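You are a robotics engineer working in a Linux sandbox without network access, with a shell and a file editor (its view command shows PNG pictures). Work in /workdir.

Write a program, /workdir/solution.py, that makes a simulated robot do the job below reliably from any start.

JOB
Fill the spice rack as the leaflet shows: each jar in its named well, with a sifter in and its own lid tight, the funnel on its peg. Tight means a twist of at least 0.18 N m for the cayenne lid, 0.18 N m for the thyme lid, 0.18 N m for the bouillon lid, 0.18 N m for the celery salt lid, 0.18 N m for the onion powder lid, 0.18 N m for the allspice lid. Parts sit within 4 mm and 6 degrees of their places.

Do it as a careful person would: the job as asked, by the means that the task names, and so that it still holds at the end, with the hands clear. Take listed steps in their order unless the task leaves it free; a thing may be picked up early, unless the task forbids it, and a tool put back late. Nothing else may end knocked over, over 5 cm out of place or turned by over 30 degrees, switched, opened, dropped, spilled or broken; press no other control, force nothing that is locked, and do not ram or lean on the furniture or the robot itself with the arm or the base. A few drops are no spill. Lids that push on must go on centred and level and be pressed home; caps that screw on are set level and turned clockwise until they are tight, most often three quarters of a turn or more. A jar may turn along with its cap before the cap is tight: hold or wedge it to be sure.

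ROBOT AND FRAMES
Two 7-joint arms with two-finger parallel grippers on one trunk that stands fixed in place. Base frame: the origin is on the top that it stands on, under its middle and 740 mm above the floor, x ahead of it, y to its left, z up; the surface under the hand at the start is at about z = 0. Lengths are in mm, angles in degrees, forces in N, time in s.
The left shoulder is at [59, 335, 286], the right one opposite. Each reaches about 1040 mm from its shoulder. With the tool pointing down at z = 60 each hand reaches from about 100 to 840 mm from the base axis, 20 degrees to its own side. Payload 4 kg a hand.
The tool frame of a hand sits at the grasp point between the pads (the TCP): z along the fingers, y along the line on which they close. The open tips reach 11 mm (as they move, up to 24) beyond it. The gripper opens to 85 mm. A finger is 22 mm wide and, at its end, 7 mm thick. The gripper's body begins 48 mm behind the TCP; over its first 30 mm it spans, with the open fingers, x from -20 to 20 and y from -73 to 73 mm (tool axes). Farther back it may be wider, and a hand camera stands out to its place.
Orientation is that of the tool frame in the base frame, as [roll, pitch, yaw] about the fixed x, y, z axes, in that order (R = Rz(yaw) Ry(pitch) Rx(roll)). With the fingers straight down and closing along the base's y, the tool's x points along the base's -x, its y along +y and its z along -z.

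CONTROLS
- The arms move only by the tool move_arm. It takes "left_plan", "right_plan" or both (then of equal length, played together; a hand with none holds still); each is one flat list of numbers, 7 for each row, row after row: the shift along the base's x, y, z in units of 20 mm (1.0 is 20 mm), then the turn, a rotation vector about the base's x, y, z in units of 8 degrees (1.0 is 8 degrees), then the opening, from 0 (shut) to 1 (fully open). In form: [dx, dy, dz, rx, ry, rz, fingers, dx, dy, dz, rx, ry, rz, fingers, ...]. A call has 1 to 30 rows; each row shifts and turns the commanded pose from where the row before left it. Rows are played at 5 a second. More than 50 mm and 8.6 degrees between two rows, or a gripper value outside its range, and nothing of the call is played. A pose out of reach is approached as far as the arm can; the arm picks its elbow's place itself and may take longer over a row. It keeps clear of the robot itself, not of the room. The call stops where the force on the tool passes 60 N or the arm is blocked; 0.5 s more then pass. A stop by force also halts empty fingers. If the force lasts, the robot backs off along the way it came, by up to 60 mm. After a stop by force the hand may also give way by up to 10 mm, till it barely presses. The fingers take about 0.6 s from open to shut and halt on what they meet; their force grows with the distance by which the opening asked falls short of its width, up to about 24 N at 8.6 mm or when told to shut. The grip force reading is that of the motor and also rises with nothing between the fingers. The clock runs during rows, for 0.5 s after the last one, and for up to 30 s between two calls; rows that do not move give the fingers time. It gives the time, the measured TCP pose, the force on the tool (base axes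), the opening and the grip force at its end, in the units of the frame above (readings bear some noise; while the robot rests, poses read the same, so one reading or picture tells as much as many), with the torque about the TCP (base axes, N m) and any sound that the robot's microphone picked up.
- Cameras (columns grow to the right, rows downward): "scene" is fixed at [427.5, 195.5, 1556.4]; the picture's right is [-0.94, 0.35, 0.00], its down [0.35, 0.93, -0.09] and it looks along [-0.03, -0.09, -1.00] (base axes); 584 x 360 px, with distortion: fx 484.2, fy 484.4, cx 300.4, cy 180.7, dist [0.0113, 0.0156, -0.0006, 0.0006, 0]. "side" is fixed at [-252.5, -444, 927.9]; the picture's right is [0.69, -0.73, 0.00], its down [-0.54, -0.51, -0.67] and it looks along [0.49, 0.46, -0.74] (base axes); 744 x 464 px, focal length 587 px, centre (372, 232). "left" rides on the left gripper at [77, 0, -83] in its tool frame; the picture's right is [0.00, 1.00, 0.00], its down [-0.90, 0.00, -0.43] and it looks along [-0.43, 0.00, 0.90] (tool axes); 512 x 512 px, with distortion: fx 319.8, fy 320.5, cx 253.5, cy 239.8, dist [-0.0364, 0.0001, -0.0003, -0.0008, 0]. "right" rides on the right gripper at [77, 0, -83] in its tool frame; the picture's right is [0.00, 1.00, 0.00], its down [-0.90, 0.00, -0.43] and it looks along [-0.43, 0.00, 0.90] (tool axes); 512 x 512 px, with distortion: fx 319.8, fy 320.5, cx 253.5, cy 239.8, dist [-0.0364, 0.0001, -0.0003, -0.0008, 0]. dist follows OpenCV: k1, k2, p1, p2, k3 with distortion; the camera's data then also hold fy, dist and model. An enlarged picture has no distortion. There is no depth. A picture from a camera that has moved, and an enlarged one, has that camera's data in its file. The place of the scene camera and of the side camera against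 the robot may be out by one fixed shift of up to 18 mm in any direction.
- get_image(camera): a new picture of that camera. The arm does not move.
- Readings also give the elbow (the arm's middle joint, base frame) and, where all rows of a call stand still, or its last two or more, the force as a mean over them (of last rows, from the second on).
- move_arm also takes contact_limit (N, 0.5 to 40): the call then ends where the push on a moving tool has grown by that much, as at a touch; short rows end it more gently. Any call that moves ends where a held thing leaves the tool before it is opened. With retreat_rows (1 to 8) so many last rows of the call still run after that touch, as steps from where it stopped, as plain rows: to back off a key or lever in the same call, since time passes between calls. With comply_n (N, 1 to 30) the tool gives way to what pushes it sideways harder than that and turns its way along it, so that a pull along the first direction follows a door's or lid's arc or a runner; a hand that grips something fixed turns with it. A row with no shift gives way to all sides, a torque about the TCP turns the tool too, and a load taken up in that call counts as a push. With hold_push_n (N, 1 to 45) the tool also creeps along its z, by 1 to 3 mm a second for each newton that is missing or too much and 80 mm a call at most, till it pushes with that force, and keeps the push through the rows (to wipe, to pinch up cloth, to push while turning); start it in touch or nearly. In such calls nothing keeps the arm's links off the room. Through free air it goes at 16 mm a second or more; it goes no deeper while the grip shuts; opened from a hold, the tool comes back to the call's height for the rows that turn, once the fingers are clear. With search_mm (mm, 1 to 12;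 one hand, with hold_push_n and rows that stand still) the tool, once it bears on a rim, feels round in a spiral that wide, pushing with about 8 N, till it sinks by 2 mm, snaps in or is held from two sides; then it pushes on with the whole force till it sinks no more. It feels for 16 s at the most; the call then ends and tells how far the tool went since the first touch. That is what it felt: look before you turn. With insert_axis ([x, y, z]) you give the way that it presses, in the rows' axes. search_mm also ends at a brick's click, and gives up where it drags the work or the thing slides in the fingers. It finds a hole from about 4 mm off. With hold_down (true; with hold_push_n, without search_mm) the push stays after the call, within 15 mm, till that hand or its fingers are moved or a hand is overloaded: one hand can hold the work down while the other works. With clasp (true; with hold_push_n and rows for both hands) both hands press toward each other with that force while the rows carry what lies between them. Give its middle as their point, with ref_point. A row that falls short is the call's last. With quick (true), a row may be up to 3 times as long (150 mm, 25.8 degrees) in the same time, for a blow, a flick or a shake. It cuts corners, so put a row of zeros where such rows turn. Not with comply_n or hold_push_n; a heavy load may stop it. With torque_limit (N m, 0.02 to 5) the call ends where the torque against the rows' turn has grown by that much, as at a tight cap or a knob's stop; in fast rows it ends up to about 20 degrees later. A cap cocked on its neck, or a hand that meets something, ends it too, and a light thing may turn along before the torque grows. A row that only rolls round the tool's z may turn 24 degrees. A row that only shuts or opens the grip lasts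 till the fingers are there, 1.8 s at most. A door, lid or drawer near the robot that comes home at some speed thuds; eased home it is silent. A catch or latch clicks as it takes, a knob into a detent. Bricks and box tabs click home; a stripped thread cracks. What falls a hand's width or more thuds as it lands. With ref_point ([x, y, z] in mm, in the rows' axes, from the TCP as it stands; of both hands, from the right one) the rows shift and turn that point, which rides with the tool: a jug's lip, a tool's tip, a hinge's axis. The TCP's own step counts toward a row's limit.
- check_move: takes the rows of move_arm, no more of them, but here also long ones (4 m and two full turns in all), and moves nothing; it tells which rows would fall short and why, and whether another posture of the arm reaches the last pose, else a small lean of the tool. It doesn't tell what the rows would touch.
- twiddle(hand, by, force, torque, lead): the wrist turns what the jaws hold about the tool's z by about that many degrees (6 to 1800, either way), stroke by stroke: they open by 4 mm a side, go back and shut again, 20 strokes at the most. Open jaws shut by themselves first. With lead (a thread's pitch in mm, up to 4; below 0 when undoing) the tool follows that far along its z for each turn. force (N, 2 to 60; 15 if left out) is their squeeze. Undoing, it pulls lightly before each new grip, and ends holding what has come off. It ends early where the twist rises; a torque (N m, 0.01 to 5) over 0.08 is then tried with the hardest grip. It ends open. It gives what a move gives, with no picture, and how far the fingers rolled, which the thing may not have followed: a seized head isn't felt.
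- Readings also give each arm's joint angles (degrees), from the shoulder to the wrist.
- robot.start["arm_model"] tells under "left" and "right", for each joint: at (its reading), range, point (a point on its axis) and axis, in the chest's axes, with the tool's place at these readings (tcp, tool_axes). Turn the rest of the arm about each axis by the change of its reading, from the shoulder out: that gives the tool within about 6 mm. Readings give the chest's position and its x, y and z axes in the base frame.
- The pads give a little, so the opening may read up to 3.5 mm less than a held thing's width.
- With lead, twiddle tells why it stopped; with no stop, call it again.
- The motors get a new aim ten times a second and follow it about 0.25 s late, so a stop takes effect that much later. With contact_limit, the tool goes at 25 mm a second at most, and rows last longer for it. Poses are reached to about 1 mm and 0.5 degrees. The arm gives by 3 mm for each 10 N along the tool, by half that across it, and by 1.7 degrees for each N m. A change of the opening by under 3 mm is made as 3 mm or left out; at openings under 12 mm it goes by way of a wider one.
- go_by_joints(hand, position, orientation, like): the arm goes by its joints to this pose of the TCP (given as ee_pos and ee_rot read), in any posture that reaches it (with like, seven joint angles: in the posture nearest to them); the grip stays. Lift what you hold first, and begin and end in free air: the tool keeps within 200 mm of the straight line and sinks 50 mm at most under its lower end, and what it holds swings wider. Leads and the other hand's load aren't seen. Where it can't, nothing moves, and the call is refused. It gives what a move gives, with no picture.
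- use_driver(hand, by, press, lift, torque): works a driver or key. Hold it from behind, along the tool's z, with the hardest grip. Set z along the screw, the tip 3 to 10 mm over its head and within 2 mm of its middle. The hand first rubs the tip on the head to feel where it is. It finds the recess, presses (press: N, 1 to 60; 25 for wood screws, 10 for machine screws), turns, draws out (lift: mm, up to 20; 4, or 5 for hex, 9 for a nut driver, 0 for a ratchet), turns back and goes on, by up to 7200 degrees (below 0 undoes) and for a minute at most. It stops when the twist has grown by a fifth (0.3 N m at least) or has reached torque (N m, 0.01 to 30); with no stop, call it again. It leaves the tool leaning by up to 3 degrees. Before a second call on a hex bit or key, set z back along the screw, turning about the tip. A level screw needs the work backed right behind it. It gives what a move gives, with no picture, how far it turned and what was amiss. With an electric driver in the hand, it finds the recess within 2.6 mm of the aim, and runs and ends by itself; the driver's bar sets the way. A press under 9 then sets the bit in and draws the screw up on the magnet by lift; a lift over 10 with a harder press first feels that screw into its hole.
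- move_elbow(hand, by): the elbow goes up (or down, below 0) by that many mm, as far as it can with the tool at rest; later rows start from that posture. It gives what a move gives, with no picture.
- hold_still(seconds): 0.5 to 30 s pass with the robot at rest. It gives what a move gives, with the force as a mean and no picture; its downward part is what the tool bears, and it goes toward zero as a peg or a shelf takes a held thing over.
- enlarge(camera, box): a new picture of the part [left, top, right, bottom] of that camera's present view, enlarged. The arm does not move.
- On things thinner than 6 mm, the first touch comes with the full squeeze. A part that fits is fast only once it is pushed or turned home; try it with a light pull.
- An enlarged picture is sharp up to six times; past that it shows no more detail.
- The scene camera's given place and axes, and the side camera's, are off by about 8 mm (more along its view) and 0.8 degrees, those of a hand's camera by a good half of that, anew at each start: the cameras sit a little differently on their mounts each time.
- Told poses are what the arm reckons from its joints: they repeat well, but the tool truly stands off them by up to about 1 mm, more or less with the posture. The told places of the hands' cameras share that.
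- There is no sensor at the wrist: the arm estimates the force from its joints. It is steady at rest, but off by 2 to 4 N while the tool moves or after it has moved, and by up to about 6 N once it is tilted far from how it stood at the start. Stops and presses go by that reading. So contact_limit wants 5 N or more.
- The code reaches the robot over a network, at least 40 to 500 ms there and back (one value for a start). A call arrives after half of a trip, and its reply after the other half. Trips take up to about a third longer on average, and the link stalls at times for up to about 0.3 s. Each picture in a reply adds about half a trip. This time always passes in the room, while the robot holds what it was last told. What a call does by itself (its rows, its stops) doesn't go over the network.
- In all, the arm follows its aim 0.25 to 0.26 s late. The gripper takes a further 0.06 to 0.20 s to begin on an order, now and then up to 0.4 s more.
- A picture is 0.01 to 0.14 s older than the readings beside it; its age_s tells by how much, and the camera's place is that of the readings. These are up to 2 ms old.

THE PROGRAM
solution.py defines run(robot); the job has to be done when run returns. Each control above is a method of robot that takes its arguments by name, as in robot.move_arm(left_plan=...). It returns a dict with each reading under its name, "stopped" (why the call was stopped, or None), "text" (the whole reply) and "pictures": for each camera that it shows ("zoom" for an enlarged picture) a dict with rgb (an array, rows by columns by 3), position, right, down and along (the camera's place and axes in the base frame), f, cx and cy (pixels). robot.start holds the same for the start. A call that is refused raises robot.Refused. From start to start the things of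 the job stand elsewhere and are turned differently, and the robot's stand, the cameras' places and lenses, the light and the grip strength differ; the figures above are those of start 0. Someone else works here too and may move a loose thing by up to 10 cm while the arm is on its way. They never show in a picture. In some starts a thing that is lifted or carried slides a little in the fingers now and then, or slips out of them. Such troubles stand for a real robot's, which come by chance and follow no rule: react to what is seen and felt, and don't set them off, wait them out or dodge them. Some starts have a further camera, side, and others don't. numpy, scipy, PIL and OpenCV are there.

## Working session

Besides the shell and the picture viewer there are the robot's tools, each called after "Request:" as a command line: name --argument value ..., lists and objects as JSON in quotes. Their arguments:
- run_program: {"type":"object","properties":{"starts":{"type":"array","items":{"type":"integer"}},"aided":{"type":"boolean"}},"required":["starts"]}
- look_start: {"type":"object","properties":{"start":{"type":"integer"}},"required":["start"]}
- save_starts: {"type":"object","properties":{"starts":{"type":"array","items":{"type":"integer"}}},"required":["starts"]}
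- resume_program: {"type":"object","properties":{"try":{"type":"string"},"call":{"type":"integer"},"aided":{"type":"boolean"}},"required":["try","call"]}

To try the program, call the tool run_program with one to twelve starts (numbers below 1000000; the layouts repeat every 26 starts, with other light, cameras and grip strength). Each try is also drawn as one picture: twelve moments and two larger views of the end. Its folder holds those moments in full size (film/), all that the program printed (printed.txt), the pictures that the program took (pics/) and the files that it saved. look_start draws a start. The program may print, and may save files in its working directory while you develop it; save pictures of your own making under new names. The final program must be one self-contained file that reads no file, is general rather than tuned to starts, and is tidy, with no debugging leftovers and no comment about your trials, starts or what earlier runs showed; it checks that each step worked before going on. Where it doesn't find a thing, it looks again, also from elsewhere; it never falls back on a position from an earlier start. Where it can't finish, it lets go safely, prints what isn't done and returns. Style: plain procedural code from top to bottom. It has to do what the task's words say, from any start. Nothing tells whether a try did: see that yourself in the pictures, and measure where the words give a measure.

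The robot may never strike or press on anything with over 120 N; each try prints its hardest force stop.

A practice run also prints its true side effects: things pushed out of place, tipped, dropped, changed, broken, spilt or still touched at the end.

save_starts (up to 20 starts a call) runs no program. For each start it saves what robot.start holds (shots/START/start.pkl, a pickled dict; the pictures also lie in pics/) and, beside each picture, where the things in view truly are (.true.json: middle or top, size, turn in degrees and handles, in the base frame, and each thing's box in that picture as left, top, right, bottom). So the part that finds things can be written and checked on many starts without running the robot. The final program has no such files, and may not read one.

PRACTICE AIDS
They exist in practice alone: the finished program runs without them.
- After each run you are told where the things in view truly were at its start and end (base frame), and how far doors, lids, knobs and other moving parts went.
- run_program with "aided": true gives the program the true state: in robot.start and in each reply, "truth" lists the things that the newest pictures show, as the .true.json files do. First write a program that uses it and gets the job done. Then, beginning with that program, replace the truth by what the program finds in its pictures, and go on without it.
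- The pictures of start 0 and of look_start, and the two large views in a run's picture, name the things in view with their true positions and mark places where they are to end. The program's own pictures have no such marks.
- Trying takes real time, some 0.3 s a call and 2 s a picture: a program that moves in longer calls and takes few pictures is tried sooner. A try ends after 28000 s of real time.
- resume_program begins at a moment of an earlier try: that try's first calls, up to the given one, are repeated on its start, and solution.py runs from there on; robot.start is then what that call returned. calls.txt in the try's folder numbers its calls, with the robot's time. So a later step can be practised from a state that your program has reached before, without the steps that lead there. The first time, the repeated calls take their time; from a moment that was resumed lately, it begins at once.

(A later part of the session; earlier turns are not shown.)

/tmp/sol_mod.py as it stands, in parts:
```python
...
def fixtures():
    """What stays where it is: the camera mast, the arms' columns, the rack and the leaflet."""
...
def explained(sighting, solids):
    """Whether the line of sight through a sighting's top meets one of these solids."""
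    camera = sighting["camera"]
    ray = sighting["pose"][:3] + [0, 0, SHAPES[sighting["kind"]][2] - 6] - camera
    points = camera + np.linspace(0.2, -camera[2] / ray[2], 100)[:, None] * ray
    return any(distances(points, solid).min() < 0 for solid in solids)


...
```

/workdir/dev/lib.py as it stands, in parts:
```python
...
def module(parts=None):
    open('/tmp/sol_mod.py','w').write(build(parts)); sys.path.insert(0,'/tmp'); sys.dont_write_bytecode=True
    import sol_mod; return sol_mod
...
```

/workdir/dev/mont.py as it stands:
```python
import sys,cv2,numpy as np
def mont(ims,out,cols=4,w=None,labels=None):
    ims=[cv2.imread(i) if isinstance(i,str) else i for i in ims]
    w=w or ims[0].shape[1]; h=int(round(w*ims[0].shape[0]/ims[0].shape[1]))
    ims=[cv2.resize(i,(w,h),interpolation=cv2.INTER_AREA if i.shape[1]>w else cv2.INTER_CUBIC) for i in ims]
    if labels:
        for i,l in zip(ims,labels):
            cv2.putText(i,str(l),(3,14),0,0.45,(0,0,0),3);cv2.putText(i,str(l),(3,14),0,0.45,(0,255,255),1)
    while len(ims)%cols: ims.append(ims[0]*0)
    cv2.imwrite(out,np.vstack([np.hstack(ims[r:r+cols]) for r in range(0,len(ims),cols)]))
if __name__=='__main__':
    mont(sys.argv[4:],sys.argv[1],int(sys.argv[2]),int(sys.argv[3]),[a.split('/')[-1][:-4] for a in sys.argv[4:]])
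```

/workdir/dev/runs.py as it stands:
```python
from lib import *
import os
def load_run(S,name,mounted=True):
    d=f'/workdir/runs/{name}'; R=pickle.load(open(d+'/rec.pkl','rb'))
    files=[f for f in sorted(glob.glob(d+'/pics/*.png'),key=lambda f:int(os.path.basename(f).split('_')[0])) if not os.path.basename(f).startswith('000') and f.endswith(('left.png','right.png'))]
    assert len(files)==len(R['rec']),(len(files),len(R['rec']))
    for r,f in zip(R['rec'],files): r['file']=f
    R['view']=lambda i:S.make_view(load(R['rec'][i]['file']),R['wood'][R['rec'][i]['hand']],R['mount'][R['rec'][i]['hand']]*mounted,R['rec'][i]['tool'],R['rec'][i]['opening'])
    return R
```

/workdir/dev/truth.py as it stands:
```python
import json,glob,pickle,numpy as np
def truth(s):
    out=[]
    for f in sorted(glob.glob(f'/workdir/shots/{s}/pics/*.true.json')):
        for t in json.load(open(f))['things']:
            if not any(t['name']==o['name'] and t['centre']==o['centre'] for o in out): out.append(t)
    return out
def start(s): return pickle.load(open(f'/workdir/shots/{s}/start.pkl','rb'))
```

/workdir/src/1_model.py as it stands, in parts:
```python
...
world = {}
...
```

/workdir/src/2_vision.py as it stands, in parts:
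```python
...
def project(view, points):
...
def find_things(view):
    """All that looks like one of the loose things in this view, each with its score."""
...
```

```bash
REC=[]; LOG=open('log.txt','w')
def note(*a):
    s=f"{world['readings']['t']:7.1f} "+' '.join(f'{x:.2f}' if isinstance(x,(float,np.floating)) else str(x) for x in a)
    LOG.write(s+'\n'); LOG.flush()
    if a[0] in ('slipped','grasp failed','STOP','FAILED','lose'): print(s[:150])
_snapshot=snapshot
def snapshot(hand):
    v=_snapshot(hand)
    REC.append(dict(hand=hand,tool=tool(hand),opening=float(reading(hand,'grip_width')),t=world['readings']['t'],joints=reading(hand,'joint angles'),tag=traceback.extract_stack()[-2].name,
                    things=[dict(t) for t in world['things']],rack=world.get('rack')))
    note('pic',len(REC)-1,hand,REC[-1]['tag'])
    return v
def dump():
    pickle.dump(dict(rec=REC,**{k:world.get(k) for k in ('wood','mount','rack','leaflet','things')}),open('rec.pkl','wb'))
_call=call
def call(control,**k):
    r=_call(control,**k); s=r.get('stopped')
    if s and 'changed by as much' not in s and control!='twiddle': note('STOP',control,[stance_of(h) for h in HANDS if h+'_plan' in k or k.get('hand')==h],s[:200])
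    if control=='go_by_joints': note('elbow',k['hand'],reading(k['hand'],'joint angles'))
    for l in r.get('text','').splitlines():
        if 'sound' in l or 'heard' in l or 'microphone' in l: note('sound',l)
    return r
_travel=travel
def travel(hand,goal):
    ok=_travel(hand,goal)
    if not ok: note('NO TRAVEL',hand,np.array(goal),'at',stance_of(hand),reading(hand,'joint angles'))
    return ok
_lose=lose
def lose(hand,thing):
    note('lose',thing['kind'],thing['spice'],thing['pose'][:2]); _lose(hand,thing)
_fit_part=fit_part
def fit_part(kind,spice):
    ok=_fit_part(kind,spice); note('done' if ok else 'FAILED',kind,spice); dump(); return ok
_get=get_bearings
def get_bearings():
    ok=_get(); note('bearings',world['rack'],world['leaflet'],len(world['things']),world['mount']); dump()
    for t in world['things']: note('   ',t['kind'],t['spice'],t['pose'][[0,1,5]])
    return ok
_run=run
def run(robot):
    try: _run(robot)
    except Exception: print(traceback.format_exc()[-900:]); dump()
    print('t',world['readings']['t'])
E
cat > dev/t3.py <<'E'
from runs import *
from truth import truth
import time
S=module();np.set_printoptions(precision=1,suppress=True,linewidth=200)
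for s in (0,6,20,25,1,4):
    R=load_run(S,f'018_start{s}');S.world.update(rack=R['rack'],leaflet=R['leaflet'],things=[],misses=[],ground=[])
    t=time.time();S.take_note([R['view'](k) for k in range(len(R['rec']))]);T=truth(s);out=[]
    for th in S.world['things']:
        m=[np.hypot(*(th['pose'][:2]-t['centre'][:2])) for t in T if t['name'].endswith(th['kind']) and (th['spice'] is None or t['name'].startswith(th['spice']))]
        if not m or min(m)>3: out.append((th['kind'],th['spice'],th['pose'][:2],min(m+[999])))
    print(s,len(S.world['things']),round(time.time()-t),out)
    pickle.dump({k:S.world[k] for k in ('rack','leaflet','things','ground')},open(f'/tmp/w{s}.pkl','wb'))
E
cd dev; python3 t3.py
```

```text
0 19 30 [('lid', 'bouillon', array([ 238.1, -104.4]), 999), ('lid', 'allspice', array([ 451.5, -169.8]), 999), ('lid', 'onion powder', array([ 597.3, -380.7]), 999), ('lid', 'celery salt', array([ 487.5, -282.6]), 999)]
6 19 25 [('lid', 'celery salt', array([ 475.1, -659. ]), 999), ('lid', 'bouillon', array([ 529.4, -789.3]), 999), ('lid', 'allspice', array([ 112.7, -526.5]), 999), ('lid', 'onion powder', array([ 321.4, -732.5]), 999)]
20 18 24 [('lid', 'onion powder', array([ 21. , 109.2]), 999), ('lid', 'bouillon', array([141.5, -84.4]), 999), ('lid', 'celery salt', array([ -32.9, -243.5]), 999)]
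25 19 30 [('lid', 'bouillon', array([ 529.4, -333. ]), 999), ('lid', 'allspice', array([ 430.5, -406.1]), 999), ('lid', 'onion powder', array([ 278.2, -393.7]), 999), ('lid', 'celery salt', array([ 151.8, -311.9]), 999)]
1 19 28 [('lid', 'allspice', array([156.2, -62.6]), 999), ('lid', 'onion powder', array([ 222.7, -132.6]), 999), ('lid', 'bouillon', array([113.4,  65.6]), 999), ('lid', 'celery salt', array([ 555.7, -182.9]), 999)]
4 19 30 [('lid', 'allspice', array([ 207.4, -417.7]), 999), ('lid', 'onion powder', array([ 314.6, -296.5]), 999), ('lid', 'celery salt', array([ 321.2, -472. ]), 999), ('lid', 'bouillon', array([ 117.7, -102.5]), 999)]
```

```bash
cd /workdir; cat dev/eval_rack.py; cat > dev/t4.py <<'E'
from runs import *
S=module();np.set_printoptions(precision=2,suppress=True,linewidth=200)
R=load_run(S,'018_start20');S.world.update(rack=R['rack'],leaflet=R['leaflet'],things=[],misses=[],ground=[])
for k in (0,1,6,7,12,13,14,15,16):
    v=R['view'](k)
    for f in S.find_things(v):
        if f['kind']=='lid' and np.hypot(*(f['pose'][:2]-[-60,20]))<130: print(k,f['spice'],f['pose'][:2],round(f['score'],2),[i for i,s in enumerate(S.fixtures()) if S.explained(f,[s])])
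v=R['view'](12);u=S.project(v,[-122,-28,25]).astype(int);c=v['rgb'][u[1]+12,u[0]+30];l=np.log(c+12);a,b=l[0]-l[1]-.02,l[1]-l[2]-.07;print(c,np.degrees(np.arctan2(b,a)),np.hypot(a,b))
E
cd dev; python3 t4.py; python3 -c "
from truth import *
for t in truth(20): print(t['name'],t['centre'])"
```

```text
from lib import *
from truth import *
import time
S=module([1,2]);np.set_printoptions(precision=1,suppress=True)
t0=time.time()
for s in range(0,26):
    st=start(s);T=truth(s);rk=[t for t in T if 'rack' in t['name']][0];rp=np.array((*rk['centre'][:2],rk['yaw']))
    vs=[S.make_view(st['pictures'][h],S.wood_colour([st['pictures'][h]]),np.zeros(6),tool_of(st['pictures'][h]),85) for h in S.HANDS]
    f=[S.find_rack(v) for v in vs]
    print(s,rp,[(round(float(a),2),None if b is None else S.wrap(b-rp).round().tolist(), round(float(S.in_sight(v,S.placed(S.rack_outline(())[:,0],rp)).mean()),1)) for (a,b),v in zip(f,vs)],S.find_leaflet(vs,rp))
print(time.time()-t0)
6 onion powder [ 21.51 109.55] 0.63 []
7 onion powder [ 20.72 109.24] 0.96 []
12 onion powder [ 20.96 108.99] 1.0 []
14 onion powder [ 21.9  108.95] 0.91 []
15 onion powder [ 21.3  109.36] 1.0 []
[178.08  75.25  28.18] 42.920933 1.0359906
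spice rack [333.0, 37.0, 31.0]
cayenne jar [517.0, 435.0, 41.0]
jar sifter [673.0, 372.0, 8.0]
thyme jar [512.0, 294.0, 41.0]
jar sifter [140.0, 171.0, 8.0]
bouillon jar [719.0, 124.0, 41.0]
jar sifter [403.0, 316.0, 8.0]
celery salt jar [651.0, 183.0, 41.0]
jar sifter [164.0, 98.0, 8.0]
onion powder jar [271.0, 295.0, 41.0]
jar sifter [150.0, -269.0, 8.0]
allspice jar [318.0, 219.0, 41.0]
jar sifter [109.0, 23.0, 8.0]
spice funnel [-122.0, -28.0, 25.0]
cayenne lid [-11.0, -133.0, 11.0]
thyme lid [232.0, -161.0, 11.0]
```

```bash
cd /workdir; cat > dev/t4.py <<'E'
from runs import *
from mont import mont
S=module();np.set_printoptions(precision=2,suppress=True,linewidth=200)
R=load_run(S,'018_start20');S.world.update(rack=R['rack'],leaflet=R['leaflet'],things=[],misses=[],ground=[])
ims=[]
for k in (6,12,14):
    v=R['view'](k);print(k,[(f['kind'],f['spice'],f['pose'][:2],round(f['score'],2)) for f in S.find_things(v) if f['pose'][0]<30])
    ims+=[np.clip(v['rgb'],0,255).astype(np.uint8)[:,:,::-1].copy(),(np.dstack([v['yellow'],v['orange'],v['red']])*255).astype(np.uint8)]
mont(ims,'../v/a.png',4,400)
E
cd dev; python3 t4.py
```

```text
6 [('sifter', None, array([-457.04, -307.76]), np.float64(0.6)), ('jar', 'cayenne', array([  -5.15, -128.84]), 0.82), ('lid', 'cayenne', array([ -12.92, -133.4 ]), np.float64(1.0)), ('lid', 'cayenne', array([-424.73, -390.31]), np.float64(0.61)), ('jar', 'allspice', array([-155.15,  -98.84]), 0.77), ('jar', 'onion powder', array([ 22.85, 107.16]), 0.73), ('jar', 'onion powder', array([ -25.15, -458.84]), 0.58), ('lid', 'onion powder', array([ 21.51, 109.55]), np.float64(0.63)), ('jar', 'celery salt', array([ 20.85, 107.16]), 0.68), ('jar', 'celery salt', array([ -43.15, -470.84]), 0.64), ('lid', 'celery salt', array([ -32.42, -242.81]),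 np.float64(0.83))]
12 [('jar', 'allspice', array([-104.87,  -85.04]), 0.61), ('jar', 'onion powder', array([  19.13, -127.04]), 0.6), ('lid', 'onion powder', array([ 20.96, 108.99]), np.float64(1.0))]
14 [('lid', 'bouillon', array([-378.01, -367.64]), np.float64(0.69)), ('jar', 'cayenne', array([  -2.81, -124.89]), 0.77), ('lid', 'cayenne', array([ -12.09, -134.36]), np.float64(1.0)), ('jar', 'allspice', array([-154.81,  -94.89]), 0.76), ('lid', 'allspice', array([-170.69, -100.92]), np.float64(0.66)), ('jar', 'onion powder', array([ -2.81, 111.11]), 0.66), ('jar', 'onion powder', array([-190.81,  -48.89]), 0.57), ('lid', 'onion powder', array([ 21.9 , 108.95]), np.float64(0.91)), ('jar', 'celery salt', array([ -2.81, 111.11]), 0.61), ('jar', 'celery salt', array([-44.81,  33.11]), 0.62), ('jar', 'celery salt', array([-190.81,  -48.89]), 0.69), ('jar', 'celery salt', array([-250.81,  -30.89]), 0.62), ('jar', 'celery salt', array([-194.81,  -22.89]), 0.59), ('lid', 'celery salt', array([ -32.37, -243.95]), np.float64(0.98))]
```

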